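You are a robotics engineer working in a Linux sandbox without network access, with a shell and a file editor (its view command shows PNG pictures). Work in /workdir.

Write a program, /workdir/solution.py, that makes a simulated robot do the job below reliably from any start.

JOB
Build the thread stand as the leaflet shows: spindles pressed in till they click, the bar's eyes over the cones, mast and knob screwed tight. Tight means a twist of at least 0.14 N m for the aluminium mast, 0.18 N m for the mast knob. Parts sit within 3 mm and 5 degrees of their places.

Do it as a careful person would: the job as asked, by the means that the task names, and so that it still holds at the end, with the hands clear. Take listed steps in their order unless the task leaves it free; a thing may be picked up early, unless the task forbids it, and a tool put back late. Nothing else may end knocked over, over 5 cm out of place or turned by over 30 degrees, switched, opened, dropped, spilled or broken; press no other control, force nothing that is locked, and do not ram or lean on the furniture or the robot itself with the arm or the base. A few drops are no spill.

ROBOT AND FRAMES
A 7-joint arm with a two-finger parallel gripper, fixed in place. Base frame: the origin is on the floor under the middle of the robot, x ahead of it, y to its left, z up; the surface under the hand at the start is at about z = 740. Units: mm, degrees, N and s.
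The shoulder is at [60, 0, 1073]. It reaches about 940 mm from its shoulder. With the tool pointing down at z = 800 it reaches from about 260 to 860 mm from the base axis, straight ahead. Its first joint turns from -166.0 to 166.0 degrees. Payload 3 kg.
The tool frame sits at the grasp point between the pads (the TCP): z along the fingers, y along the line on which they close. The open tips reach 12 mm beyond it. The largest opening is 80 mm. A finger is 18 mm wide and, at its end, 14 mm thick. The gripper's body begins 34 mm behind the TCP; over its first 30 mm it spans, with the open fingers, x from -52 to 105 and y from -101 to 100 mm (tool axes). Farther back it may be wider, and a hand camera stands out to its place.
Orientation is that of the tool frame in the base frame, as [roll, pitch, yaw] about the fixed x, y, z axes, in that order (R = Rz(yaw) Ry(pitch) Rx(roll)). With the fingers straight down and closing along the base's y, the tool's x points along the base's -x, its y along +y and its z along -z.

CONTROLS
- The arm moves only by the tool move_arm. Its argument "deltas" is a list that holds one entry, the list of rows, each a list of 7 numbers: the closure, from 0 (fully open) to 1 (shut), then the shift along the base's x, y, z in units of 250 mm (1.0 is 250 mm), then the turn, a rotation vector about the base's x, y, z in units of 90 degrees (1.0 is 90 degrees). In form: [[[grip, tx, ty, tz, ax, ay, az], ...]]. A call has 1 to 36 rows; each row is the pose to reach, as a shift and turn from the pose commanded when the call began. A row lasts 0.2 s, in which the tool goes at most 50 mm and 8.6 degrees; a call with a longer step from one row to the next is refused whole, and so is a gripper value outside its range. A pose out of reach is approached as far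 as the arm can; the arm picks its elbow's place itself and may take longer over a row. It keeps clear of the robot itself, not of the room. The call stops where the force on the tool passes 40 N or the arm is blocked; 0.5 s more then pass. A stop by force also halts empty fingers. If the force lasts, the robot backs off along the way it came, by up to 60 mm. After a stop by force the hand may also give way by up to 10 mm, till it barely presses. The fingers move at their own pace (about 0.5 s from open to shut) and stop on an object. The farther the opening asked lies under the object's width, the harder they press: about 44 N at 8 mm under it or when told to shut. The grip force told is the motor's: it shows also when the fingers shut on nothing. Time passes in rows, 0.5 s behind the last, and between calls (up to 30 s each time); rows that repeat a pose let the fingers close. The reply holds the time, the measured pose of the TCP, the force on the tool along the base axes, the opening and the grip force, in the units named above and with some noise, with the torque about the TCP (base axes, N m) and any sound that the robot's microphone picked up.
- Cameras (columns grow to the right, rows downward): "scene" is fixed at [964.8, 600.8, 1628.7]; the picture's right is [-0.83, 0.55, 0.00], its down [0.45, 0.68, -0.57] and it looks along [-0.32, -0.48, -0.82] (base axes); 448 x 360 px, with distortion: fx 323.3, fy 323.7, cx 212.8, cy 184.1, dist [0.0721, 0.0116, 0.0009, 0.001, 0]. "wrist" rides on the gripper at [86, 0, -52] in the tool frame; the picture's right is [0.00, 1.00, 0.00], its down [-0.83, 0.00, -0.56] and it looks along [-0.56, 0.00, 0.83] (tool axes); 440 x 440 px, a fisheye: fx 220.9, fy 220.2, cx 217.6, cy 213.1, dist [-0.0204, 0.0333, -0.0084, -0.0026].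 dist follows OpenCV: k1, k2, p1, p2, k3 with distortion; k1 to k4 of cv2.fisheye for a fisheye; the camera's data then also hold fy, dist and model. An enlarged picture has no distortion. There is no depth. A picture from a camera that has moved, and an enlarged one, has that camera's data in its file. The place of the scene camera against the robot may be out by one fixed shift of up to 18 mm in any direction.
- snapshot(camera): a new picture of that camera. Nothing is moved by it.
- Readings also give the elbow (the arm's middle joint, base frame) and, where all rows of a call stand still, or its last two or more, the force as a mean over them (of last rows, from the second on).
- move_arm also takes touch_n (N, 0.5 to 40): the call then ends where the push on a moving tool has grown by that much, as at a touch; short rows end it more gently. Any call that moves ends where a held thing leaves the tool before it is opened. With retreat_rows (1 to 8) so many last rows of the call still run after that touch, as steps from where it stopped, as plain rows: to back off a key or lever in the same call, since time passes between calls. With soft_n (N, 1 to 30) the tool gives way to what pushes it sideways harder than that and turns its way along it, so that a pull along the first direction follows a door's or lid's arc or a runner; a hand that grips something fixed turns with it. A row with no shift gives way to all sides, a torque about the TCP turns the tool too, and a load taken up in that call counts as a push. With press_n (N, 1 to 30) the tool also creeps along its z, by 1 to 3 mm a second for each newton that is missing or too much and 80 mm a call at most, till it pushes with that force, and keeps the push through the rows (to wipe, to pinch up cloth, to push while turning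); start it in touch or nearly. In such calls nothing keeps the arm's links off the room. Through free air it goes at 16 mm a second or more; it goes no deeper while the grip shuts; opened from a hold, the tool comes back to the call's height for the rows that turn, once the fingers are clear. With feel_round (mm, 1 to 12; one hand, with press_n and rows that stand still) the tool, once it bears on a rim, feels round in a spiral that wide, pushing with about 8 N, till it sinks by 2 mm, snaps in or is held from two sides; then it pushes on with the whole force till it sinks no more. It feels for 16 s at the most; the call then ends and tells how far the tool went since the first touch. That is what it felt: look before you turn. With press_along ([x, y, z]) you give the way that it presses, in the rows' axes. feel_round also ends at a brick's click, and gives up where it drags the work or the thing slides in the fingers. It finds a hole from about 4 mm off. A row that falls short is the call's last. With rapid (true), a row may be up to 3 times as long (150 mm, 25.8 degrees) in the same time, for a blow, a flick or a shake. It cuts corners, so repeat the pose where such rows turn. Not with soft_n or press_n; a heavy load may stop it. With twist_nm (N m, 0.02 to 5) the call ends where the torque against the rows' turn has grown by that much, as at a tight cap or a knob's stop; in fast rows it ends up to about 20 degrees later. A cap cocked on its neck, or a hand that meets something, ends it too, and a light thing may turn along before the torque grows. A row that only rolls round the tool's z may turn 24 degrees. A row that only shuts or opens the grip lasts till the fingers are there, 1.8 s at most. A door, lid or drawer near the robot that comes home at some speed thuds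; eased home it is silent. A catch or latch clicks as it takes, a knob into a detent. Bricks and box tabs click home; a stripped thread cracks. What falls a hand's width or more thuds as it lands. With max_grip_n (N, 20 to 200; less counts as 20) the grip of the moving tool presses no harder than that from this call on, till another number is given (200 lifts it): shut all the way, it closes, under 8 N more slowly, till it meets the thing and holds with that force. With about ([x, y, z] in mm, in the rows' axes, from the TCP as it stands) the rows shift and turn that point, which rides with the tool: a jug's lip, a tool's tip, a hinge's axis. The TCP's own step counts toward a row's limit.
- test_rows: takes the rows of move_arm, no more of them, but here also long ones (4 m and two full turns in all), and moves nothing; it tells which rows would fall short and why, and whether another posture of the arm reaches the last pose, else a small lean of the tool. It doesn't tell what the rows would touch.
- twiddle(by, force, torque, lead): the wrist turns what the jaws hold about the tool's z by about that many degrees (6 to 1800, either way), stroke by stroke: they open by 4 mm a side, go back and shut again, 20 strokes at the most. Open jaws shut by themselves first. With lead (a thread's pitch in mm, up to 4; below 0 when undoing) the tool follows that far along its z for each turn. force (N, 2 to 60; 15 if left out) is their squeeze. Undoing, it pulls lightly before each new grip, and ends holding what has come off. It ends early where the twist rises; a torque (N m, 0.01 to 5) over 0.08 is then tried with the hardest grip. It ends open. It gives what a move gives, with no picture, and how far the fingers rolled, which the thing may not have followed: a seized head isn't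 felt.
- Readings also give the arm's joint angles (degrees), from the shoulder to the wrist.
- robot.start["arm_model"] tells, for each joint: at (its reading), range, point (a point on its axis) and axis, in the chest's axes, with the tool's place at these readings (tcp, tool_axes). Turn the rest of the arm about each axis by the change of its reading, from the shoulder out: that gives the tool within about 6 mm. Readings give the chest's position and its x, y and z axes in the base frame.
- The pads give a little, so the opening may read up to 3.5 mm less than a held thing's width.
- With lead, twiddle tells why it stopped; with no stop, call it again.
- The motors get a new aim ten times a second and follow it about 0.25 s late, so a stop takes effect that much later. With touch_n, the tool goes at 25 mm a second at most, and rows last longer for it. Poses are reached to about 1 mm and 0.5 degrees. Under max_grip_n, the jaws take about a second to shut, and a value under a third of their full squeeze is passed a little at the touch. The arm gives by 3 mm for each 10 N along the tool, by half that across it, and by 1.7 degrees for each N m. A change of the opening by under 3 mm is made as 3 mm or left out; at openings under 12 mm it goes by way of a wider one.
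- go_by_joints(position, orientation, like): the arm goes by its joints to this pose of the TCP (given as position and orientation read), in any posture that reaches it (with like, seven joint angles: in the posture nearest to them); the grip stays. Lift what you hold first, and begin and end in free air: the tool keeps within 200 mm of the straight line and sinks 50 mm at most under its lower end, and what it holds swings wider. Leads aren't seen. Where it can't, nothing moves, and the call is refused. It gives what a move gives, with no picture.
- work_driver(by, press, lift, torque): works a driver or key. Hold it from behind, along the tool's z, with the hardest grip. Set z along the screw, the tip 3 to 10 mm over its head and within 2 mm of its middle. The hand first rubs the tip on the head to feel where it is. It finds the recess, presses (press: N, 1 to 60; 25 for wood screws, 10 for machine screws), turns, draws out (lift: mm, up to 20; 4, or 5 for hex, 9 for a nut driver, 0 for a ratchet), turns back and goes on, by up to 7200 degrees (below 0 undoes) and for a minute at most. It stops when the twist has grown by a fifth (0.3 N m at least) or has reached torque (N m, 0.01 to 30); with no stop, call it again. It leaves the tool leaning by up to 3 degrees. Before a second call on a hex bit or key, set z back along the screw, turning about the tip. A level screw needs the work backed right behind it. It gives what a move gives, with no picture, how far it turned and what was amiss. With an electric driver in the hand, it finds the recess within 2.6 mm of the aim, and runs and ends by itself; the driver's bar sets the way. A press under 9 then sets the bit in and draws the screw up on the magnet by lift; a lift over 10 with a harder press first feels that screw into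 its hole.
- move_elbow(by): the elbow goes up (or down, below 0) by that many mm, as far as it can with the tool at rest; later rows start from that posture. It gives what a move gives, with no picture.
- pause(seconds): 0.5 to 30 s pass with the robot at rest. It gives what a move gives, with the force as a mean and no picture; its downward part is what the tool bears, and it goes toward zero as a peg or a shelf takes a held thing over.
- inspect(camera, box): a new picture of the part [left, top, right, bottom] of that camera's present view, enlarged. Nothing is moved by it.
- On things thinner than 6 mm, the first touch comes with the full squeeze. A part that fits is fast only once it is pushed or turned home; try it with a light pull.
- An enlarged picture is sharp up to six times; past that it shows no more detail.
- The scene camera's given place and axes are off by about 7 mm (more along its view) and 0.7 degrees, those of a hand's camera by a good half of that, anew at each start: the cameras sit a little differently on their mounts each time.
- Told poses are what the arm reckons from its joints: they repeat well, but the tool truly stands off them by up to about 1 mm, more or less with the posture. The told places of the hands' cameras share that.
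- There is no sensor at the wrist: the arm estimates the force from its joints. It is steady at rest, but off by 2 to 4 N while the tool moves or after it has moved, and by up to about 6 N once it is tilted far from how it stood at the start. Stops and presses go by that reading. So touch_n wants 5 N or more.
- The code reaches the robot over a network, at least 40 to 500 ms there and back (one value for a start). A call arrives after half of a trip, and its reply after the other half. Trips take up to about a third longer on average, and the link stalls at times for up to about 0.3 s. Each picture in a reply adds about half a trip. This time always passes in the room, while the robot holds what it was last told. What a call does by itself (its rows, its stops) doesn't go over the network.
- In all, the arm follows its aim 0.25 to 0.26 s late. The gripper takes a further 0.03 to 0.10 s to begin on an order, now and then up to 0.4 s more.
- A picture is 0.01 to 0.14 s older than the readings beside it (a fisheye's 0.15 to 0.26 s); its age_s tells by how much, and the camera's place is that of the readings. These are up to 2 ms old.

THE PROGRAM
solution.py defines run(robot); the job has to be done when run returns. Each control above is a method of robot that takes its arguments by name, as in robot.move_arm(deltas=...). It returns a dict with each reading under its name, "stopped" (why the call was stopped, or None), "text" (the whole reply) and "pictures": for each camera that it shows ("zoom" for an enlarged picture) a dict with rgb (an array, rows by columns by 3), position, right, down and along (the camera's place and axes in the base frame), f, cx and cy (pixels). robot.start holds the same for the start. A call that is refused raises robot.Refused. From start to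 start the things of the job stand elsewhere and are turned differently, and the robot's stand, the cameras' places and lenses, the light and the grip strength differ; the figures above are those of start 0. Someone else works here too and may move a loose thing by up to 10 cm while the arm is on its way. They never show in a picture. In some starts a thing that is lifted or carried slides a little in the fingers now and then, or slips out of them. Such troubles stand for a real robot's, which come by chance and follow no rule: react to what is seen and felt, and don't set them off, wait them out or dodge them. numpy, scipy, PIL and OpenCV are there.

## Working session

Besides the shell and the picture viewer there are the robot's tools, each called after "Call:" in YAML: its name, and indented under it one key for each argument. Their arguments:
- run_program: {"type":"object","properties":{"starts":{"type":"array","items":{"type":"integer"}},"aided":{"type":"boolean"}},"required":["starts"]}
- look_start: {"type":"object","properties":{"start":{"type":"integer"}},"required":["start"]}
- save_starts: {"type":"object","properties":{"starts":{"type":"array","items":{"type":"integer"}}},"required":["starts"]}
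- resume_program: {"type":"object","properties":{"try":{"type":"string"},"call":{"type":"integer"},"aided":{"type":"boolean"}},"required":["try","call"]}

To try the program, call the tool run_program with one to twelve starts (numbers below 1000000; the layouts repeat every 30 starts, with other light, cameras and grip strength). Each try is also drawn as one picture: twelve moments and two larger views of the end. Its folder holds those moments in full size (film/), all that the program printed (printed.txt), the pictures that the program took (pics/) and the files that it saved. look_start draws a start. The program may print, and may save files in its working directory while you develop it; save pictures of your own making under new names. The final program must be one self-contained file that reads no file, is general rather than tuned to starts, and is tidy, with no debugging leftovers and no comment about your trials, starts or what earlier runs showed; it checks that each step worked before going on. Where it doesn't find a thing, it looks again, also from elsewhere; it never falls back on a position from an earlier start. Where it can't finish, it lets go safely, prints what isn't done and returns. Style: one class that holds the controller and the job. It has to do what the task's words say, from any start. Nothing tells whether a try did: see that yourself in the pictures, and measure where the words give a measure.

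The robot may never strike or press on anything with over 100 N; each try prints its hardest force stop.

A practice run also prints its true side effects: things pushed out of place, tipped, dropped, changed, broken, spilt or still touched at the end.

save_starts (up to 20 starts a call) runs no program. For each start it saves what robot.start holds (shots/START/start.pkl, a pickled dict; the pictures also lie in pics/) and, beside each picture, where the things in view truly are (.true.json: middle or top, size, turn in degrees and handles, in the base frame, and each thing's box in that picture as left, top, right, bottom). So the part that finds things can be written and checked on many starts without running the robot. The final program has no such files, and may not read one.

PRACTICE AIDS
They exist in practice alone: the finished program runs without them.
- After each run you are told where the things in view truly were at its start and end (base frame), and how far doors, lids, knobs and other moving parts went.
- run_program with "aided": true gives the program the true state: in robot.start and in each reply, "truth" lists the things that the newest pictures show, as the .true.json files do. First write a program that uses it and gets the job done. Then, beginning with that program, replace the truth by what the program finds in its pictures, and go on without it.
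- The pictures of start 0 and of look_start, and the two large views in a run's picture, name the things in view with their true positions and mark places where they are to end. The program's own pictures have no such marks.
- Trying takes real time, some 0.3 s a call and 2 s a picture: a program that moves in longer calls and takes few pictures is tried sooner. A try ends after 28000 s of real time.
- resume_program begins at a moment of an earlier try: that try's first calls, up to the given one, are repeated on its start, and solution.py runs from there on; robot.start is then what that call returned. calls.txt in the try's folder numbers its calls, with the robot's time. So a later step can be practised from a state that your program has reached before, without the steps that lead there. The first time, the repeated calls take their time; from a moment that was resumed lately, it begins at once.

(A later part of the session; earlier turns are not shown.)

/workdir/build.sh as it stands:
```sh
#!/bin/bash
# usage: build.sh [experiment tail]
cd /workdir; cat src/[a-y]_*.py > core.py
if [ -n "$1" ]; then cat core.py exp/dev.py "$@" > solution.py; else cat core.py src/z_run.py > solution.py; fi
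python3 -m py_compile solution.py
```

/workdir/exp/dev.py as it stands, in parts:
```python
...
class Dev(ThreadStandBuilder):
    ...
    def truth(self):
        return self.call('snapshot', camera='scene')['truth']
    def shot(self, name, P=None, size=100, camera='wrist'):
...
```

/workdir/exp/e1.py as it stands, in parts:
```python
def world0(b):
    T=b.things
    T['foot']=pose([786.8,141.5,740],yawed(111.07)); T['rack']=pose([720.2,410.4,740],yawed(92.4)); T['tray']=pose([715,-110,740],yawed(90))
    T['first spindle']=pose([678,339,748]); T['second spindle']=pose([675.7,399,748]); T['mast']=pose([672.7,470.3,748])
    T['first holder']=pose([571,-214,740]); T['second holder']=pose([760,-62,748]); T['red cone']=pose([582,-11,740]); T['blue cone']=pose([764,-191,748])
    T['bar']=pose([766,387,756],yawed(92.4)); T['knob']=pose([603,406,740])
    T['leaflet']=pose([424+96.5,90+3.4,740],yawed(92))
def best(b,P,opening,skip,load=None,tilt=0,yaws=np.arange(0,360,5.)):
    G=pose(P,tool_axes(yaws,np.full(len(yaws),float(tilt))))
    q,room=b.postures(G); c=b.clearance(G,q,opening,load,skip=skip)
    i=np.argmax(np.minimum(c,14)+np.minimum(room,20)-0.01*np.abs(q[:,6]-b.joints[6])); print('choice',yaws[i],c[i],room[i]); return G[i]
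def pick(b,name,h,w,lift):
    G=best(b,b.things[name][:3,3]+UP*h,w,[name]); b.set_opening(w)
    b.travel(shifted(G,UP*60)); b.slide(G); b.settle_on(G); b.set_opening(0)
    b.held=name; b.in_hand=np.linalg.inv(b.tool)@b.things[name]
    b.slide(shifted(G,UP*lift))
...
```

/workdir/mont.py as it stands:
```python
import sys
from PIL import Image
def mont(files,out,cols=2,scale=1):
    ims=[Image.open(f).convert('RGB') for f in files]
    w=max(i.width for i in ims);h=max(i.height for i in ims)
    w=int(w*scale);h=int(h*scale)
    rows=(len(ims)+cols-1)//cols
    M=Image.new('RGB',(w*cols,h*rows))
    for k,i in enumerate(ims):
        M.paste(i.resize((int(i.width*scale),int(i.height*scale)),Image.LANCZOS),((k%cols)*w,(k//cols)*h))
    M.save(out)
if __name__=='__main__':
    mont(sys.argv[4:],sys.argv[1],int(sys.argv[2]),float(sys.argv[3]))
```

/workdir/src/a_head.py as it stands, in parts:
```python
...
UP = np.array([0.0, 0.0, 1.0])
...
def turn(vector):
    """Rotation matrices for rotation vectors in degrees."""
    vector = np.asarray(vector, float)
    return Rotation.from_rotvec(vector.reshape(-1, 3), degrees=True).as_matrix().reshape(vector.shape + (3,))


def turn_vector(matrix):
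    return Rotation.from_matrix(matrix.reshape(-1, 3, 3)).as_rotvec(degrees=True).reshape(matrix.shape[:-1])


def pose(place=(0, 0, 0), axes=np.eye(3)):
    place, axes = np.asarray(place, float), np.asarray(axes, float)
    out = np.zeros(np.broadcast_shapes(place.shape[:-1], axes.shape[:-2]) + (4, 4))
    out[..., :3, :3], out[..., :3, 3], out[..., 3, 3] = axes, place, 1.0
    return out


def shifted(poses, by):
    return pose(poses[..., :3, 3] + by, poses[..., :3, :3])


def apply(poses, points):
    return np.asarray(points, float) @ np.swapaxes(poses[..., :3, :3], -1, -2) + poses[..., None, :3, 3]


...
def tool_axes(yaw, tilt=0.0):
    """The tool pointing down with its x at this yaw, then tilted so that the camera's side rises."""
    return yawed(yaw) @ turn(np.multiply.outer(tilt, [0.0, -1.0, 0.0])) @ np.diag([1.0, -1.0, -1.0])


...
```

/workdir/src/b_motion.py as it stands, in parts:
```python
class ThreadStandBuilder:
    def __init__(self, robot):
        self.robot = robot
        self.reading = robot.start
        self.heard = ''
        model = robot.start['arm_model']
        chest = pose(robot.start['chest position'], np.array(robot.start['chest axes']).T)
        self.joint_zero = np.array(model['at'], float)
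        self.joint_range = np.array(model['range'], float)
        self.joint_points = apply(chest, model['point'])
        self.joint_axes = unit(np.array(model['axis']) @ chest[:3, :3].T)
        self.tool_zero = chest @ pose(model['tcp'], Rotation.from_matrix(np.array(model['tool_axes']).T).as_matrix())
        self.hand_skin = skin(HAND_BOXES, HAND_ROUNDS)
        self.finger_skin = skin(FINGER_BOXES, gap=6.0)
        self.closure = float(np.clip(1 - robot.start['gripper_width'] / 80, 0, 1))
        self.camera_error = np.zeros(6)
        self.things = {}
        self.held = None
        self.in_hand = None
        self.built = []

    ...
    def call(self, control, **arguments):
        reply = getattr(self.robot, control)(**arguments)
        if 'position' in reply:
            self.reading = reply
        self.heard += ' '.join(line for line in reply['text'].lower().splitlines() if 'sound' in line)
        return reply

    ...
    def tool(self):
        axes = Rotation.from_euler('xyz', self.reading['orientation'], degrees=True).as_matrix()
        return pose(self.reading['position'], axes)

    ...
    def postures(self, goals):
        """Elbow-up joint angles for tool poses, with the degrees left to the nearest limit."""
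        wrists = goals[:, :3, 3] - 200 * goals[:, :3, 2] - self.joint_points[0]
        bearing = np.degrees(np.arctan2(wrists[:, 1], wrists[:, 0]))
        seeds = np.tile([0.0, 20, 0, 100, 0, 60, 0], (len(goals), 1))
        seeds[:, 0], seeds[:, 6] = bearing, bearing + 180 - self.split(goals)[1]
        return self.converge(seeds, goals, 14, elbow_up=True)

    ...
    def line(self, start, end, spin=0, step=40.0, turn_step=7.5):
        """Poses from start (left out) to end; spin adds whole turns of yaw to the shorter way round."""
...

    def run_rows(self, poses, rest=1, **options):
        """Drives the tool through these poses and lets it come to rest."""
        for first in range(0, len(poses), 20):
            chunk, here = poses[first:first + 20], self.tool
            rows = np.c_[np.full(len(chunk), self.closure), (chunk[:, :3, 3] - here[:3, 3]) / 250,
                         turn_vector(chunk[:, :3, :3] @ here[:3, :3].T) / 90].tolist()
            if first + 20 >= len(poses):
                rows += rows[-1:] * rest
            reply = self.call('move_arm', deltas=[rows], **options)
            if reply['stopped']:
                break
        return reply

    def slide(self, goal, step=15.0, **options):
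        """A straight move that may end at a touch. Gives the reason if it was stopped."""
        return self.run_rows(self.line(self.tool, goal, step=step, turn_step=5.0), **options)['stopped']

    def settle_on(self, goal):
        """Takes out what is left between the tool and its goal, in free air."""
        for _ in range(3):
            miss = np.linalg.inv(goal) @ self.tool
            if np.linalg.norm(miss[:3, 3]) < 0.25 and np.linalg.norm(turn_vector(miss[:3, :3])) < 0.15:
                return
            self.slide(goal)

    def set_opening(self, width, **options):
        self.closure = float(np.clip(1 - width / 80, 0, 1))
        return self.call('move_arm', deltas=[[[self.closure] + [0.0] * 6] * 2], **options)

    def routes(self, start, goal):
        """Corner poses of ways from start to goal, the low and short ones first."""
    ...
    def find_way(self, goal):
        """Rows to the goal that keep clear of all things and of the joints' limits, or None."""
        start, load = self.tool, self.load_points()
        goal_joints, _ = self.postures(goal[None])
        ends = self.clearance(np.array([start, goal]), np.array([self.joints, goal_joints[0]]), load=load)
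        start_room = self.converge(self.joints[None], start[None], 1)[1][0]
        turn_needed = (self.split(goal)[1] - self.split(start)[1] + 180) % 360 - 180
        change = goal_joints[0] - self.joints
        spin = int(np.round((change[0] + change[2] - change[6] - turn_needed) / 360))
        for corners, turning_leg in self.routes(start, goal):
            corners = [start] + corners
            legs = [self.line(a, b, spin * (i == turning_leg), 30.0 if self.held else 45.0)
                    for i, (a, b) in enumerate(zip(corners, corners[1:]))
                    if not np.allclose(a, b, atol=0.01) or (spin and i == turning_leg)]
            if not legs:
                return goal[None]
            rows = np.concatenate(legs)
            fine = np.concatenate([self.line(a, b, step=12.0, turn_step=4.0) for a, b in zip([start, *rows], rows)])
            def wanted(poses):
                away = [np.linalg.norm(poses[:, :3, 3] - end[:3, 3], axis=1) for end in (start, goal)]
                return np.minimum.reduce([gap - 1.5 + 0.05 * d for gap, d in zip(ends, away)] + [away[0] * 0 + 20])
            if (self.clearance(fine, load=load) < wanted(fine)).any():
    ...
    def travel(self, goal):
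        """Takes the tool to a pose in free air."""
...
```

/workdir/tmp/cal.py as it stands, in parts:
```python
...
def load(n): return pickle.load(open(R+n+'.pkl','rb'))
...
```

```bash
cd /workdir; python3 - <<'EOF'
s=open('src/b_motion.py').read()
s=s.replace('''    def run_rows(self, poses, rest=1, **options):
        """Drives the tool through these poses and lets it come to rest."""
''','''    def run_rows(self, poses, rest=1, **options):
        """Drives the tool through these poses, easing into the last, and lets it come to rest."""
        if not options:
            before = poses[-2] if len(poses) > 1 else self.tool
            way = turn_vector(poses[-1, :3, :3] @ before[:3, :3].T), poses[-1, :3, 3] - before[:3, 3]
            part = np.array([[0.6], [0.85], [0.95], [0.985], [1.0]])
            poses = np.concatenate([poses[:-1], pose(before[:3, 3] + part * way[1], turn(part * way[0]) @ before[:3, :3])])
''')
open('src/b_motion.py','w').write(s)
s=open('exp/e1.py').read()
open('exp/w0.py','w').write(s[:s.index('def run')])
EOF
cat > exp/e2.py <<'EOF'
def show(b,*k): print([(t['name'],t['centre'],t['yaw'],t['tilt']) for t in b.truth() if any(x in t['name'] for x in k)])
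def drop(b,w,up):
    b.things[b.held]=b.tool@b.in_hand; b.held=None
    b.set_opening(w); b.slide(shifted(b.tool,UP*up))
def press(b,n=4,**k): return b.call('move_arm',deltas=[[[b.closure,0,0,0,0,0,0]]*n],**k)
def run(robot):
    b=Dev(robot); world0(b); F=b.things['foot']
    for name,sx in (('first spindle',-58),('second spindle',58)):
        pick(b,name,85,36,40)
        S=apply(F,[[sx,0,30]])[0]
        G=best(b,S+UP*(85+10),30,[])
        if sx>0: G=shifted(G,[1.5,1.5,0])
        b.travel(G); b.settle_on(G)
        if sx<0:
            b.slide(shifted(G,-UP*45),step=3,touch_n=14)
            for k in range(12):
                r=b.call('move_arm',deltas=[[[1,0,0,-2/250,0,0,0]]*3])
                if r['force'][2]>25 or 'click' in r['text']: break
        else:
            b.slide(shifted(G,-UP*45),step=3,touch_n=5)
            press(b,press_n=12,feel_round=4)
            press(b,12,press_n=28)
        b.call('move_arm',deltas=[[[1,0,0,3/250,0,0,0]]*3])
        b.call('move_arm',deltas=[[[1,0,0,5/250,0,0,0]]*3])
        drop(b,30,50); show(b,'spindle')
    pick(b,'mast',168,46,40)
    S=apply(F,[[0,0,35]])[0]
    G=best(b,S+UP*(168+12),40,[])
    b.travel(G); b.settle_on(G)
    b.slide(shifted(G,-UP*25),step=3,touch_n=8)
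    for k in range(3):
        r=b.call('twiddle',by=1800,force=20,torque=0.3,lead=1.25)
        if 'twist' in r['text']: break
    b.held=None; b.things['mast']=shifted(F,UP*22); b.slide(shifted(b.tool,UP*50)); show(b,'mast','foot')
    for name,sx in (('first holder',-58),('second holder',58)):
        pick(b,name,27,60,40); b.shot(name[0]+'_h')
        S=apply(F,[[sx,0,30]])[0]
        G=best(b,S+UP*62,44,[])
        A=shifted(G,UP*68)
        b.travel(A); b.settle_on(A); b.shot(name[0]+'_h2',S+UP*100,110)
        b.slide(G,step=3,touch_n=6)
        drop(b,44,60); show(b,'holder','spindle'); b.things[name]=pose(S)
    for name,sx in (('red cone',-58),('blue cone',58)):
        pick(b,name,88,70,40); b.shot(name[0]+'_c')
        S=apply(F,[[sx,0,33]])[0]
        G=best(b,S+UP*88,52,[])
        A=shifted(G,UP*105)
        b.travel(A); b.settle_on(A)
        b.slide(shifted(G,-UP*5),step=5,touch_n=6)
        drop(b,52,120); show(b,'cone','spindle')
    G=pose(b.things['bar'][:3,3]+UP*13,tool_axes(92.4)); b.set_opening(44)
    b.travel(shifted(G,UP*60)); b.slide(G); b.settle_on(G); b.set_opening(0)
    b.held='bar'; b.in_hand=np.linalg.inv(b.tool)@b.things['bar']; b.slide(shifted(G,UP*40)); b.shot('b_b')
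    G=shifted(F,UP*(22+174))@np.linalg.inv(b.in_hand); A=shifted(G,UP*26)
    b.travel(A); b.settle_on(A); b.shot('b_b2',A[:3,3]-UP*15,70)
    b.slide(shifted(G,-UP*5),step=2,touch_n=6)
    press(b,press_n=8,feel_round=3)
    drop(b,40,50); show(b,'bar'); b.shot('b_b3')
    pick(b,'knob',15,56,40); b.shot('k_k')
    G=best(b,F[:3,3]+UP*(22+192+15+8),44,[]); b.travel(G); b.settle_on(G)
    b.slide(shifted(G,-UP*25),step=2,touch_n=6); show(b,'knob','bar')
    press(b,press_n=8,feel_round=3); show(b,'knob','bar')
    for k in range(4):
        r=b.call('twiddle',by=1800,force=20,torque=0.25,lead=1.0); show(b,'knob','bar','mast','foot')
        if 'twist' in r['text']: break
    b.held=None; b.slide(shifted(b.tool,UP*70)); b.shot('end'); b.shot('end2',F[:3,3]+UP*100,330,'scene')
EOF
./build.sh exp/w0.py exp/e2.py
```

```text
(no output)
```

Call:
run_program:
  starts: [0]
  aided: true

```text
start 0: the program crashed; ended at 362 s after 117 calls; force stops 0; side effects: cone red is still touched; picture: runs/006_start0/film.png
truly, at the start (base frame, mm): oblong iron foot middle [787.0, 142.0, 757.0], turned 111.0 degrees; cone holder middle [571.0, -214.0, 756.0], turned -118.0 degrees; red thread cone middle [582.0, -11.0, 792.0], turned 85.0 degrees; cone holder middle [760.0, -62.0, 764.0], turned 90.0 degrees; blue thread cone middle [764.0, -191.0, 800.0], turned 62.0 degrees; thread guide bar middle [766.0, 387.0, 760.0], turned 92.0 degrees; wooden spindle middle [678.0, 339.0, 800.0], turned 92.0 degrees; wooden spindle middle [676.0, 399.0, 800.0], turned 92.0 degrees; aluminium mast middle [673.0, 470.0, 844.0], turned 92.0 degrees; mast knob middle [603.0, 406.0, 748.0], turned 163.0 degrees; thread stand leaflet middle [424.0, 90.0,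 873.0], turned 92.0 degrees
truly, at the end (base frame, mm): oblong iron foot middle [788.0, 143.0, 757.0], turned 111.0 degrees; cone holder middle [810.0, 89.0, 786.0], turned -63.0 degrees; red thread cone middle [582.0, -11.0, 833.0], turned 85.0 degrees; cone holder middle [768.0, 197.0, 786.0], turned 95.0 degrees; blue thread cone middle [764.0, -191.0, 800.0], turned 62.0 degrees; thread guide bar middle [766.0, 387.0, 760.0], turned 92.0 degrees; wooden spindle middle [809.0, 89.0, 809.0], turned 74.0 degrees; wooden spindle middle [767.0, 197.0, 809.0], turned 75.0 degrees; aluminium mast middle [788.0, 143.0, 858.0], turned 68.0 degrees; mast knob middle [603.0, 406.0, 748.0], turned 163.0 degrees; thread stand leaflet middle [424.0, 90.0, 873.0], turned 92.0 degrees; cone board middle [715.0, -110.0, 744.0], turned 90.0 degrees; orange t-shirt middle [605.0, -344.0, 746.0], its own corners (two of the hem, then the upper outer ends) [[377.0, -266.0, 742.0], [379.0, -271.0, 756.0], [706.0, -348.0, 749.0], [717.0, -366.0, 748.0]], the middle of its top edge [809.0, -428.0, 749.0], 47% lying open
8, -0.24, 0.01] w31.3 g43.8
  #99 move_arm  p[766.0, 195.8, 900.7] F[-0.5, -0.1, 0.3] T[-0.13, -0.07, 0.17] w31.3 g44.1
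  #100 move_arm  p[765.9, 195.5, 899.6] F[-0.11, 0.57, 0.37] T[-0.18, -0.04, 0.06] w31.3 g43.8
  #101 move_arm  p[765.9, 195.4, 899.6] F[0.12, -0.03, -0.83] T[-0.07, -0.01, 0.09] w31.3 g44.2
  #102 move_arm  p[765.8, 195.3, 900.6] F[0.7, -0.6, -1.27] T[-0.07, -0.05, 0.06] w31.3 g43.8
  #104 move_arm {'touch_n': 6} p[766.9, 196.1, 886.2] F[-0.2, -0.5, -2.1] T[-0.06, 0.0, 0.2] w31.3 g44.1 stopped in row 7: the force on the tool changed by as much as was asked; the commanded pose now lies on the row's line, as far along as the tool got
  #105 move_arm  p[766.3, 195.0, 886.3] F[-0.5, -0.15, -1.57] T[-0.1, -0.04, 0.18] w44.3 g0.0
  #106 move_arm  p[765.3, 195.2, 946.5] F[-0.6, -0.1, -2.1] T[-0.09, 0.03, 0.09] w44.3 g0.0
[('cone holder', [810.0, 89.0, 786.0], -63.0, 0), ('cone holder', [768.0, 197.0, 786.0], 95.0, 0), ('wooden spindle', [809.0, 89.0, 809.0], 74.0, 0), ('wooden spindle', [767.0, 197.0, 809.0], 75.0, 0)]
choice 235.0 22.794274186422683 41.18388621328094
  #108 move_arm  p[765.3, 195.2, 946.4] F[-0.54, 0.02, -2.15] T[-0.1, 0.02, 0.09] w70.2 g0.0
  #109 move_arm  p[582.0, -11.1, 887.8] F[-0.7, -0.6, -0.3] T[0.04, -0.17, 0.02] w70.2 g0.0
  #110 move_arm  p[582.4, -10.6, 828.6] F[-0.2, 0.1, 1.2] T[-0.16, -0.06, 0.16] w70.2 g0.0
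  #111 move_arm  p[582.3, -11.2, 827.8] F[-0.28, 0.56, 0.0] T[-0.15, -0.06, -0.02] w70.2 g0.1
  #112 move_arm  p[581.9, -11.0, 827.8] F[-0.9, 0.0, -0.6] T[-0.03, -0.03, 0.08] w70.2 g0.1
  #113 move_arm  p[581.9, -10.9, 827.8] F[-0.84, 0.03, -0.96] T[-0.03, 0.0, 0.08] w70.2 g0.0
  #114 move_arm  p[581.9, -11.0, 827.8] F[-0.72, -0.07, -1.04] T[-0.03, 0.06, 0.11] w40.3 g43.9
  #115 move_arm  p[581.8, -11.0, 868.3] F[-0.1, -0.5, -3.4] T[-0.12, -0.01, 0.0] w40.3 g44.0
choice 145.0 11.291195700531093 35.85443682364341
  #117 move_elbow {'by': 150} p[581.8, -11.0, 868.3] F[-0.1, -0.5, -3.2] T[-0.12, -0.02, 0.01] w40.3 g44.4 out of reach, approached as far as the arm can: row 1
Traceback (most recent call last):
  File "solution.py", line 491, in run
    b.travel(A); b.settle_on(A)
    ~~~~~~~~^^^
  File "solution.py", line 390, in travel
    raise Setback('no clear way')
<run_path>.Setback: no clear way
```

```bash
cd /workdir; R=runs/006_start0; grep -E "^  #|choice|^\[" $R/printed.txt | sed 's/move_arm//; s/the force on the tool changed.*/TOUCH/; s/ T\[[^]]*\]//' | cut -c1-330 | sed -n '2,6p;9,34p;41,56p;68,96p'
```

```text
  #1   p[328.7, 357.0, 1123.8] F[0.04, -0.04, -0.01] w36.4 g0.1
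  #2   p[678.1, 338.7, 892.2] F[-0.7, -0.4, 0.5] w36.4 g0.1
  #3   p[678.2, 339.3, 833.3] F[-0.4, -0.6, 0.4] w36.4 g0.0
  #4   p[677.8, 338.6, 833.0] F[-0.2, -0.3, -0.5] w36.4 g0.0
  #5   p[677.8, 338.6, 833.1] F[-0.26, -0.34, -0.65] w36.4 g0.1
  #8   p[677.3, 338.9, 873.2] F[0.0, 0.1, -1.8] w11.9 g43.5
choice 130.0 30.0 35.85955009872802
  #9   p[807.9, 87.8, 865.1] F[0.2, -0.1, 0.1] w11.9 g44.1
  #10   p[807.8, 87.4, 864.8] F[-0.2, 0.1, -0.5] w11.9 g44.2
  #11   p[807.8, 87.4, 864.8] F[-0.7, 0.1, -0.5] w11.9 g43.8
  #12   p[807.7, 87.4, 864.7] F[-0.74, -0.17, -0.1] w11.9 g44.0
  #13  {'touch_n': 14} p[807.9, 87.4, 853.7] F[0.2, -1.2, 0.9] w11.9 g44.0 stopped in row 8: TOUCH
  #14   p[807.9, 87.6, 853.5] F[0.07, 0.54, 3.28] w11.9 g44.0
  #15   p[807.8, 87.4, 853.5] F[-0.3, 1.0, 6.15] w11.9 g43.9
  #16   p[808.3, 87.6, 853.5] F[-2.0, 0.5, 9.22] w11.9 g43.9
  #17   p[807.1, 87.3, 845.2] F[-0.26, -0.29, -1.12] w11.9 g44.4
  #18   p[807.0, 87.6, 842.6] F[0.1, -0.19, -0.32] w11.9 g43.7
  #19   p[807.1, 87.6, 842.3] F[-0.22, -0.3, 1.76] w11.9 g43.8
  #20   p[807.4, 87.7, 842.3] F[-0.78, -0.27, 5.75] w11.9 g44.6
  #21   p[808.2, 87.8, 842.3] F[-2.03, -0.27, 8.83] w11.9 g43.9
  #22   p[808.4, 87.7, 842.3] F[-2.37, 0.47, 11.76] w11.9 g44.1
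  #23   p[808.7, 87.6, 842.2] F[-3.26, 0.43, 14.76] w11.9 g44.2
  #24   p[808.7, 87.6, 842.2] F[-2.43, -0.16, 17.45] w11.9 g44.2
  #25   p[808.9, 87.7, 841.2] F[-4.24, 0.06, 19.79] w11.9 g43.9 heard: snap
  #26   p[808.8, 87.7, 841.1] F[-2.37, 0.25, 14.66] w11.9 g43.5
  #27   p[808.5, 87.6, 841.1] F[0.79, 0.65, 6.56] w11.9 g43.8
  #28   p[808.1, 87.5, 840.9] F[0.26, -0.18, -0.11] w29.9 g0.0
  #29   p[807.5, 87.1, 887.4] F[1.2, 0.0, -2.6] w29.9 g0.1
[('wooden spindle', [807.0, 88.0, 809.0], 74.0, 0), ('wooden spindle', [676.0, 399.0, 800.0], 92.0, 0)]
choice 135.0 14.538917541503906 41.051398677436566
  #31   p[807.5, 87.1, 887.3] F[1.1, -0.12, -2.63] w36.0 g0.0
  #38   p[675.1, 398.8, 873.2] F[0.0, 0.0, -2.3] w11.5 g43.9
choice 120.0 30.0 43.504905920211286
  #39   p[767.3, 197.4, 864.8] F[-0.3, 0.8, -0.1] w11.5 g43.9
  #40   p[767.4, 196.7, 864.8] F[-0.13, 0.78, -0.04] w11.5 g44.0
  #41   p[768.1, 197.1, 865.1] F[0.0, -0.1, -1.3] w11.5 g44.0
  #42   p[767.4, 196.9, 864.7] F[0.3, 0.2, -1.0] w11.5 g44.2
  #43  {'touch_n': 5} p[767.3, 197.2, 853.7] F[0.0, 0.1, 0.2] w11.5 g43.7 stopped in row 5: TOUCH
  #44  {'press_n': 12, 'feel_round': 4} p[767.2, 195.9, 841.7] F[-0.96, -0.26, 7.21] w11.5 g44.1 the tool went since the first touch: [-0.5, -1.3, -12.1] stopped in row 4: it sank and bears again, or is held from two sides; the commanded pose is now the measured one
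  #45  {'press_n': 28} p[768.4, 196.8, 840.4] F[-8.5, -1.81, 24.02] w11.5 g44.2 heard: snap
  #46   p[768.3, 196.7, 840.3] F[-8.69, -1.89, 23.7] w11.5 g44.1
  #47   p[768.0, 196.7, 840.3] F[-5.12, -0.97, 15.35] w11.5 g44.1
  #48   p[767.3, 196.1, 840.2] F[-1.03, -0.23, -0.75] w29.5 g0.1
  #49   p[766.7, 196.2, 880.5] F[0.3, -0.5, -1.4] w29.5 g0.0
[('wooden spindle', [807.0, 88.0, 809.0], 74.0, 0), ('wooden spindle', [766.0, 196.0, 809.0], 75.0, 0)]
choice 150.0 30.0 25.761609635356066
  #51   p[766.7, 196.2, 881.5] F[0.17, -0.62, -1.92] w45.7 g0.2
  #62   p[786.1, 141.7, 954.5] F[-0.22, -0.06, -2.64] w24.1 g43.5
  #63   p[787.2, 141.2, 955.3] F[-0.6, 0.0, -2.7] w24.1 g43.9
  #64  {'touch_n': 8} p[786.5, 142.0, 934.9] F[-1.8, -0.2, 0.4] w24.1 g44.2 stopped in row 9: TOUCH
  #65 twiddle {'by': 1800, 'force': 20, 'torque': 0.3, 'lead': 1.25} p[786.6, 141.8, 932.7] F[0.19, 0.46, -0.03] w38.2 g0.1 fingers rolled: 940.0 strokes: 6
  #66 twiddle {'by': 1800, 'force': 20, 'torque': 0.3, 'lead': 1.25} p[786.4, 141.8, 932.2] F[-0.56, -0.52, -0.95] w37.8 g0.0 fingers rolled: 591.0 strokes: 6 stopped: the twist at the wrist rose to the torque asked for
  #67   p[787.1, 141.6, 981.4] F[-0.4, -0.1, -19.5] w23.0 g44.3
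[('oblong iron foot', [788.0, 143.0, 806.0], 111.0, 0), ('aluminium mast', [787.0, 142.0, 907.0], 68.0, 0), ('mast knob', [603.0, 406.0, 748.0], 163.0, 0), ('mast board', [720.0, 410.0, 754.0], 92.0, 0)]
choice 195.0 15.0 49.63562990482244
  #69   p[786.4, 142.0, 982.4] F[0.11, -0.36, -3.4] w59.8 g0.1
  #70   p[571.1, -214.1, 826.5] F[0.1, 1.4, -1.1] w59.8 g0.1
  #71   p[570.9, -214.2, 767.5] F[0.3, -0.3, 0.6] w59.8 g0.0
  #72   p[571.2, -214.2, 766.7] F[-0.26, 0.66, 0.89] w59.8 g0.0
  #73   p[571.2, -214.3, 766.7] F[-0.88, -0.84, -0.05] w59.8 g0.0
  #74   p[570.2, -213.9, 767.5] F[-0.37, -0.22, -1.37] w59.8 g0.1
  #75   p[570.2, -213.9, 767.5] F[-0.39, -0.18, -1.42] w30.6 g44.0
  #76   p[571.2, -213.6, 807.3] F[-0.1, -0.2, -2.0] w30.6 g44.3
choice 250.0 5.104308997005771 35.51877898390907
  #78   p[807.9, 87.8, 900.4] F[-0.1, -0.7, -0.6] w30.6 g43.6
  #79   p[807.1, 86.6, 900.9] F[0.3, 0.1, -0.5] w30.6 g44.1
  #80   p[807.7, 87.7, 899.7] F[-0.7, 0.3, -0.3] w30.6 g43.8
  #81   p[807.7, 87.7, 899.5] F[-0.6, 0.28, -0.88] w30.6 g44.0
  #82   p[808.3, 86.9, 900.4] F[0.1, 0.3, -1.3] w30.6 g44.2
  #84  {'touch_n': 6} p[808.2, 87.7, 840.2] F[0.1, 0.5, 1.2] w30.6 g44.7
  #85  {'touch_n': 6} p[807.7, 87.6, 833.0] F[2.5, 2.2, 0.1] w30.6 g44.0
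  #86   p[807.2, 86.7, 833.1] F[0.53, 1.33, -0.05] w43.6 g0.1
  #87   p[806.7, 87.1, 893.0] F[-0.4, 1.1, -2.2] w43.6 g0.1
[('cone holder', [810.0, 89.0, 786.0], -63.0, 0), ('cone holder', [760.0, -62.0, 764.0], 90.0, 0), ('wooden spindle', [809.0, 89.0, 809.0], 74.0, 0), ('wooden spindle', [767.0, 197.0, 809.0], 75.0, 0)]
choice 235.0 15.0 48.69563672039476
  #89   p[806.7, 87.1, 893.0] F[-0.52, 1.13, -2.2] w59.8 g0.0
```

```bash
cd /workdir
python3 - <<'EOF'
s=open('src/b_motion.py').read()
s=s.replace("""        self.heard += ' '.join(line for line in reply['text'].lower().splitlines() if 'sound' in line)
""","""        self.heard += ' '.join(line for line in reply['text'].splitlines() if line.startswith('heard'))
        if control == 'twiddle':
            self.closure = float(np.clip(1 - self.opening / 80, 0, 1))
""")
s=s.replace("for corners, turning_leg in self.routes(start, goal):","for (most, slope), (corners, turning_leg) in itertools.product(((20, 0.05), (8, 0)), self.routes(start, goal)):")
s=s.replace("np.minimum.reduce([gap - 1.5 + 0.05 * d for gap, d in zip(ends, away)] + [away[0] * 0 + 20])","np.minimum(most, np.minimum(*(gap - 1.5 + slope * d for gap, d in zip(ends, away))))")
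s=s.replace("""            miss = np.linalg.inv(goal) @ self.tool
            if np.linalg.norm(miss[:3, 3]) < 0.25 and np.linalg.norm(turn_vector(miss[:3, :3])) < 0.15:
                return
            self.slide(goal)""","""            here = self.tool
            shift, twist = goal[:3, 3] - here[:3, 3], turn_vector(goal[:3, :3] @ here[:3, :3].T)
            if np.linalg.norm(shift) < 0.4 and np.linalg.norm(twist) < 0.2:
                return
            self.slide(pose(here[:3, 3] + 0.55 * shift, turn(0.55 * twist) @ here[:3, :3]))""")
open('src/b_motion.py','w').write(s)
s=open('exp/e2.py').read()
s=s.replace("'click' in","'snap' in").replace("G=best(b,S+UP*62,44,[])","G=best(b,S+UP*64,44,[])")
open('exp/e2.py','w').write(s)
EOF
./build.sh exp/w0.py exp/e2.py
```

```text
(no output)
```

Call:
run_program:
  starts: [0]
  aided: true

```text
start 0: the program crashed; ended at 440 s after 145 calls; force stops 0; side effects: none; picture: runs/007_start0/film.png
truly, at the start (base frame, mm): oblong iron foot middle [787.0, 142.0, 757.0], turned 111.0 degrees; cone holder middle [571.0, -214.0, 756.0], turned -118.0 degrees; red thread cone middle [582.0, -11.0, 792.0], turned 85.0 degrees; cone holder middle [760.0, -62.0, 764.0], turned 90.0 degrees; blue thread cone middle [764.0, -191.0, 800.0], turned 62.0 degrees; thread guide bar middle [766.0, 387.0, 760.0], turned 92.0 degrees; wooden spindle middle [678.0, 339.0, 800.0], turned 92.0 degrees; wooden spindle middle [676.0, 399.0, 800.0], turned 92.0 degrees; aluminium mast middle [673.0, 470.0, 844.0], turned 92.0 degrees; mast knob middle [603.0, 406.0, 748.0], turned 163.0 degrees; thread stand leaflet middle [424.0, 90.0, 873.0], turned 92.0 degrees
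truly, at the end (base frame, mm): oblong iron foot middle [787.0, 142.0, 757.0], turned 111.0 degrees; cone holder middle [807.0, 88.0, 786.0], turned -135.0 degrees; red thread cone middle [807.0, 88.0, 825.0], turned -10.0 degrees; cone holder middle [766.0, 196.0, 786.0], turned -150.0 degrees; blue thread cone middle [766.0, 196.0, 825.0], turned -163.0 degrees; thread guide bar middle [766.0, 388.0, 760.0], turned 92.0 degrees; wooden spindle middle [807.0, 88.0, 809.0], turned 73.0 degrees; wooden spindle middle [766.0, 196.0, 809.0], turned 75.0 degrees; aluminium mast middle [787.0, 142.0, 858.0], turned 68.0 degrees; mast knob middle [603.0, 406.0, 748.0], turned 163.0 degrees; mast board middle [720.0, 411.0, 754.0], turned 92.0 degrees; thread stand leaflet middle [424.0, 90.0, 873.0], turned 92.0 degrees; cone board middle [715.0, -110.0, 744.0], turned 90.0 degrees
0, -191.5, 836.2] F[-0.5, -0.8, -1.1] T[0.06, -0.01, 0.16] w69.8 g0.0
  #130 move_arm  p[764.1, -191.5, 836.2] F[-0.7, -0.9, -1.0] T[0.07, -0.03, 0.14] w69.8 g0.0
  #131 move_arm  p[764.2, -191.4, 836.2] F[-1.11, -0.9, 0.11] T[0.03, 0.02, 0.17] w40.0 g43.5
  #132 move_arm  p[763.9, -190.3, 875.4] F[0.2, -0.3, -2.6] T[-0.07, -0.09, -0.01] w40.0 g43.8
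choice 260.0 12.70841541942151 43.6931213928963
  #134 move_arm  p[697.4, 104.0, 995.1] F[0.3, -0.8, -1.8] T[-0.08, -0.01, 0.07] w40.0 g44.3
  #135 move_arm  p[765.6, 195.9, 966.3] F[-1.2, 0.2, -1.5] T[-0.18, -0.13, 0.02] w40.0 g44.1
  #136 move_arm  p[766.4, 195.2, 966.1] F[-1.53, 0.59, -1.23] T[-0.3, -0.13, 0.06] w40.0 g43.9
  #137 move_arm  p[765.5, 195.7, 966.4] F[-0.79, -0.1, -1.13] T[-0.11, -0.07, 0.07] w40.0 g44.1
  #138 move_arm  p[765.5, 195.7, 966.0] F[-0.79, -0.11, -1.13] T[-0.11, -0.08, 0.06] w40.0 g44.3
  #139 move_arm {'touch_n': 6} p[766.3, 195.3, 869.9] F[-0.2, -0.7, -0.5] T[-0.09, -0.05, 0.1] w40.0 g43.8
  #140 move_arm {'touch_n': 6} p[766.8, 196.0, 860.9] F[-1.4, -1.4, -0.5] T[0.01, -0.03, 0.07] w40.0 g44.3 stopped in row 4: the force on the tool changed by as much as was asked; the commanded pose now lies on the row's line, as far along as the tool got
  #141 move_arm  p[766.8, 196.0, 861.0] F[-1.24, -1.2, -0.79] T[0.02, -0.04, 0.07] w52.2 g0.2
  #142 move_arm  p[766.8, 195.9, 980.7] F[-0.8, -0.8, -2.2] T[0.03, -0.06, -0.01] w52.2 g0.0
[('cone holder', [807.0, 88.0, 786.0], -135.0, 0), ('red thread cone', [807.0, 88.0, 825.0], -10.0, 0), ('cone holder', [766.0, 196.0, 786.0], -150.0, 0), ('blue thread cone', [766.0, 196.0, 825.0], -163.0, 0), ('wooden spindle', [766.0, 196.0, 809.0], 75.0, 0), ('cone board', [715.0, -110.0, 744.0], 90.0, 0)]
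  #144 move_arm  p[766.8, 195.9, 980.7] F[-0.69, -0.83, -2.29] T[0.04, -0.05, -0.03] w44.3 g0.0
  #145 move_elbow {'by': 150} p[766.8, 195.9, 980.6] F[-0.9, -0.9, -2.5] T[0.04, -0.07, -0.03] w44.3 g0.1 out of reach, approached as far as the arm can: row 1
Traceback (most recent call last):
  File "solution.py", line 498, in run
    b.travel(shifted(G,UP*60)); b.slide(G); b.settle_on(G); b.set_opening(0)
    ~~~~~~~~^^^^^^^^^^^^^^^^^^
  File "solution.py", line 393, in travel
    raise Setback('no clear way')
<run_path>.Setback: no clear way
```

```bash
cd /workdir; python3 - <<'EOF'
s=open('exp/e2.py').read()
a=s.index("    for name,sx in (('first spindle'"); b=s.index("    G=pose(b.things['bar']")
s=s[:a]+"""    b.things['mast']=shifted(F,UP*22)
    for n,sx,z in (('first spindle',-58,16),('second spindle',58,16),('first holder',-58,30),('second holder',58,30),('red cone',-58,33),('blue cone',58,33)): b.things[n]=F@pose([sx,0,z])
"""+s[b:].replace('tool_axes(92.4)','tool_axes(272.4)')
s=s.replace("b=Dev(robot);","robot.start.setdefault('arm_model',ARM); b=Dev(robot); b.robot.start['pictures']=CAMS(robot);").replace("G=shifted(F,UP*(22+174))@","G=shifted(F,UP*(22+174))@")
import pickle
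st=pickle.load(open('shots/0/start.pkl','rb'))
s="ARM="+repr(st['arm_model'])+"\ndef CAMS(r): return {c:r.snapshot(camera=c)['pictures'][c] for c in ('wrist','scene')}\n"+s
open('exp/e3.py','w').write(s)
EOF
./build.sh exp/w0.py exp/e3.py
```

```text
(no output)
```

Call:
resume_program:
  try: "007_start0"
  call: 142
  aided: true

```text
start 0: the program crashed; ended at 440 s after 4 calls; force stops 0; side effects: none; picture: runs/008_start0/film.png
truly, at the start (base frame, mm): oblong iron foot middle [787.0, 142.0, 757.0], turned 111.0 degrees; cone holder middle [571.0, -214.0, 756.0], turned -118.0 degrees; red thread cone middle [582.0, -11.0, 792.0], turned 85.0 degrees; cone holder middle [760.0, -62.0, 764.0], turned 90.0 degrees; blue thread cone middle [764.0, -191.0, 800.0], turned 62.0 degrees; thread guide bar middle [766.0, 387.0, 760.0], turned 92.0 degrees; wooden spindle middle [678.0, 339.0, 800.0], turned 92.0 degrees; wooden spindle middle [676.0, 399.0, 800.0], turned 92.0 degrees; aluminium mast middle [673.0, 470.0, 844.0], turned 92.0 degrees; mast knob middle [603.0, 406.0, 748.0], turned 163.0 degrees; thread stand leaflet middle [424.0, 90.0, 873.0], turned 92.0 degrees
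truly, at the end (base frame, mm): oblong iron foot middle [787.0, 142.0, 757.0], turned 111.0 degrees; cone holder middle [807.0, 88.0, 786.0], turned -135.0 degrees; red thread cone middle [807.0, 88.0, 825.0], turned -10.0 degrees; cone holder middle [766.0, 196.0, 786.0], turned -150.0 degrees; blue thread cone middle [766.0, 196.0, 825.0], turned -163.0 degrees; thread guide bar middle [766.0, 388.0, 760.0], turned 92.0 degrees; wooden spindle middle [807.0, 88.0, 809.0], turned 73.0 degrees; wooden spindle middle [766.0, 196.0, 809.0], turned 75.0 degrees; aluminium mast middle [787.0, 142.0, 858.0], turned 68.0 degrees; mast knob middle [603.0, 406.0, 748.0], turned 163.0 degrees; mast board middle [720.0, 411.0, 754.0], turned 92.0 degrees; thread stand leaflet middle [424.0, 90.0, 873.0], turned 92.0 degrees; cone board middle [715.0, -110.0, 744.0], turned 90.0 degrees
  #1 move_arm  p[766.9, 195.8, 980.6] F[-0.69, -0.83, -2.28] T[0.03, -0.05, -0.02] w44.3 g0.1
  #2 move_elbow {'by': 150} p[766.9, 195.8, 980.6] F[-0.7, -0.9, -2.4] T[0.03, -0.07, -0.02] w44.3 g0.1 out of reach, approached as far as the arm can: row 1
Traceback (most recent call last):
  File "solution.py", line 459, in run
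    b.travel(shifted(G,UP*60)); b.slide(G); b.settle_on(G); b.set_opening(0)
    ~~~~~~~~^^^^^^^^^^^^^^^^^^
  File "solution.py", line 393, in travel
    raise Setback('no clear way')
<run_path>.Setback: no clear way
```

```bash
cd /workdir; python3 - <<'EOF'
s=open('exp/e3.py').read()
s=s.replace("G=pose(b.things['bar'][:3,3]+UP*13,tool_axes(272.4))","G=pose(b.things['bar'][:3,3]+UP*11.5,tool_axes(272.4,-20.)); print(b.postures(G[None]))")
s=s.replace("G=shifted(F,UP*(22+174))@np.linalg.inv(b.in_hand); A=shifted(G,UP*26)","G=shifted(F,UP*(22+174+4))@np.linalg.inv(b.in_hand); A=shifted(G,UP*22)")
s=s.replace("b.slide(shifted(G,-UP*5),step=2,touch_n=6)\n    press(b,press_n=8,feel_round=3)\n    drop","b.slide(G,step=2,touch_n=6); show(b,'bar')\n    drop")
open('exp/e3.py','w').write(s)
EOF
./build.sh exp/w0.py exp/e3.py
```

```text
(no output)
```

Call:
resume_program:
  try: "007_start0"
  call: 142
  aided: true

```text
start 0: the program ran to its end; ended at 685 s after 49 calls; force stops 0; side effects: none; picture: runs/009_start0/film.png
truly, at the start (base frame, mm): oblong iron foot middle [787.0, 142.0, 757.0], turned 111.0 degrees; cone holder middle [571.0, -214.0, 756.0], turned -118.0 degrees; red thread cone middle [582.0, -11.0, 792.0], turned 85.0 degrees; cone holder middle [760.0, -62.0, 764.0], turned 90.0 degrees; blue thread cone middle [764.0, -191.0, 800.0], turned 62.0 degrees; thread guide bar middle [766.0, 387.0, 760.0], turned 92.0 degrees; wooden spindle middle [678.0, 339.0, 800.0], turned 92.0 degrees; wooden spindle middle [676.0, 399.0, 800.0], turned 92.0 degrees; aluminium mast middle [673.0, 470.0, 844.0], turned 92.0 degrees; mast knob middle [603.0, 406.0, 748.0], turned 163.0 degrees; thread stand leaflet middle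 [424.0, 90.0, 873.0], turned 92.0 degrees
truly, at the end (base frame, mm): oblong iron foot middle [787.0, 142.0, 757.0], turned 111.0 degrees; cone holder middle [807.0, 88.0, 786.0], turned -135.0 degrees; red thread cone middle [807.0, 88.0, 825.0], turned -10.0 degrees; cone holder middle [766.0, 196.0, 786.0], turned -150.0 degrees; blue thread cone middle [766.0, 196.0, 825.0], turned -163.0 degrees; thread guide bar middle [787.0, 141.0, 941.0], turned 111.0 degrees; wooden spindle middle [807.0, 88.0, 809.0], turned 73.0 degrees; wooden spindle middle [766.0, 196.0, 809.0], turned 75.0 degrees; aluminium mast middle [787.0, 142.0, 858.0], turned 68.0 degrees; mast knob middle [787.0, 142.0, 953.0], turned 124.0 degrees; cone board middle [715.0, -110.0, 744.0], turned 90.0 degrees; mast board middle [720.0, 411.0, 754.0], turned 92.0 degrees; thread stand leaflet middle [424.0, 90.0, 873.0], turned 92.0 degrees
 0.04] w28.4 g43.9
  #31 move_arm  p[787.6, 141.7, 976.3] F[-0.3, -0.6, 1.1] T[-0.12, 0.03, 0.16] w28.4 g43.8
  #32 move_arm  p[786.7, 142.0, 976.2] F[0.7, 0.7, -0.4] T[-0.29, -0.03, 0.11] w28.4 g43.9
  #33 move_arm  p[786.9, 142.1, 977.2] F[0.2, -0.04, -0.83] T[-0.21, -0.07, 0.1] w28.4 g44.1
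  #34 move_arm  p[786.8, 141.7, 976.7] F[-0.69, -0.47, -1.2] T[-0.08, -0.06, 0.08] w28.4 g44.3
  #35 move_arm {'touch_n': 6} p[787.1, 141.4, 966.5] F[-0.9, 0.0, 0.3] T[-0.1, 0.02, 0.13] w28.4 g44.1 stopped in row 9: the force on the tool changed by as much as was asked; the commanded pose now lies on the row's line, as far along as the tool got
[('thread guide bar', [786.0, 141.0, 941.0], 111.0, 0), ('mast knob', [787.0, 142.0, 959.0], 123.0, 0)]
  #37 move_arm {'press_n': 8, 'feel_round': 3} p[785.2, 140.5, 966.6] F[-1.17, -1.55, 7.17] T[-0.12, -0.18, 0.04] w28.4 g44.2 the tool went since the first touch: [-1.6, -0.8, 0.1]
[('thread guide bar', [785.0, 140.0, 941.0], 111.0, 0), ('mast knob', [785.0, 141.0, 959.0], 124.0, 0)]
  #39 twiddle {'by': 1800, 'force': 20, 'torque': 0.25, 'lead': 1.0} p[786.2, 141.7, 963.5] F[0.25, 0.49, -1.15] T[-0.14, -0.03, 0.1] w44.6 g0.0 fingers rolled: 1110.0 strokes: 7
[('oblong iron foot', [787.0, 142.0, 757.0], 111.0, 0), ('thread guide bar', [787.0, 141.0, 941.0], 111.0, 0), ('aluminium mast', [787.0, 142.0, 858.0], 68.0, 0), ('mast knob', [787.0, 142.0, 956.0], 99.0, 0), ('mast board', [720.0, 411.0, 754.0], 92.0, 0)]
  #41 twiddle {'by': 1800, 'force': 20, 'torque': 0.25, 'lead': 1.0} p[786.5, 141.5, 961.0] F[-0.82, 0.99, -0.38] T[-0.15, -0.08, -0.02] w44.6 g0.1 fingers rolled: 900.0 strokes: 6
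[('oblong iron foot', [787.0, 142.0, 757.0], 111.0, 0), ('thread guide bar', [787.0, 141.0, 941.0], 111.0, 0), ('aluminium mast', [787.0, 142.0, 858.0], 68.0, 0), ('mast knob', [787.0, 142.0, 954.0], -80.0, 0), ('mast board', [720.0, 411.0, 754.0], 92.0, 0)]
  #43 twiddle {'by': 1800, 'force': 20, 'torque': 0.25, 'lead': 1.0} p[786.4, 141.6, 960.4] F[-0.27, -0.32, -0.64] T[-0.01, 0.01, 0.2] w44.6 g0.0 fingers rolled: 135.0 strokes: 3 stopped: the twist at the wrist rose to the torque asked for
[('oblong iron foot', [787.0, 142.0, 757.0], 111.0, 0), ('thread guide bar', [787.0, 141.0, 941.0], 111.0, 0), ('aluminium mast', [787.0, 142.0, 858.0], 68.0, 0), ('mast knob', [787.0, 142.0, 953.0], 124.0, 0), ('mast board', [720.0, 411.0, 754.0], 92.0, 0)]
  #45 move_arm  p[785.8, 141.6, 1030.9] F[-0.4, -0.1, -1.8] T[-0.12, -0.04, -0.01] w44.6 g0.1
```

```bash
cd /workdir; R=runs/009_start0; grep -E "^  #|choice|^\[" $R/printed.txt | sed 's/move_arm//; s/the force on the tool changed.*/TOUCH/; s/ T\[[^]]*\]//' | cut -c1-200 | sed -n '5,21p'; python3 mont.py tmp/a.png 4 0.95 runs/007_start0/f_h.png runs/007_start0/f_h2.png runs/007_start0/r_c.png $R/b_b.png $R/b_b2.png $R/k_k.png $R/end.png $R/end2.png
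```

```text
  #5   p[766.3, 386.7, 767.4] F[-0.77, -0.66, -0.19] w44.3 g0.1
  #6   p[766.4, 386.6, 767.4] F[-0.79, -0.51, -0.14] w44.3 g0.0
  #7   p[766.4, 386.6, 767.4] F[-0.8, -0.54, -0.12] w19.4 g43.9
  #8   p[765.8, 387.8, 807.6] F[-0.7, -0.7, -2.7] w19.4 g44.1
  #10   p[787.0, 140.5, 973.4] F[0.1, -0.9, -0.3] w19.4 g43.3
  #11   p[787.4, 141.5, 973.3] F[-0.48, -0.69, -0.9] w19.4 g43.9
  #12   p[787.4, 141.5, 973.2] F[-0.57, -0.76, -0.92] w19.4 g44.4
  #13   p[787.2, 140.4, 973.4] F[-0.6, -1.2, -0.9] w19.4 g43.6
  #15  {'touch_n': 6} p[787.4, 141.7, 951.6] F[-0.2, -0.7, 1.8] w19.4 g43.6
[('thread guide bar', [787.0, 143.0, 944.0], 111.0, 0)]
  #17   p[787.2, 141.7, 951.1] F[-0.05, -0.28, -0.13] w40.3 g0.0
  #18   p[786.9, 141.2, 1001.1] F[-0.6, -0.8, -1.3] w40.3 g0.2
[('thread guide bar', [786.0, 142.0, 941.0], 111.0, 0)]
choice 335.0 3.0 50.067147969312494
  #21   p[786.9, 141.2, 1002.0] F[-0.77, -0.76, -1.24] w56.5 g0.1
  #22   p[603.3, 406.3, 814.2] F[-1.1, -1.1, -0.9] w56.5 g0.1
  #23   p[603.1, 405.8, 755.1] F[-0.8, 0.6, -0.4] w56.5 g0.0
```

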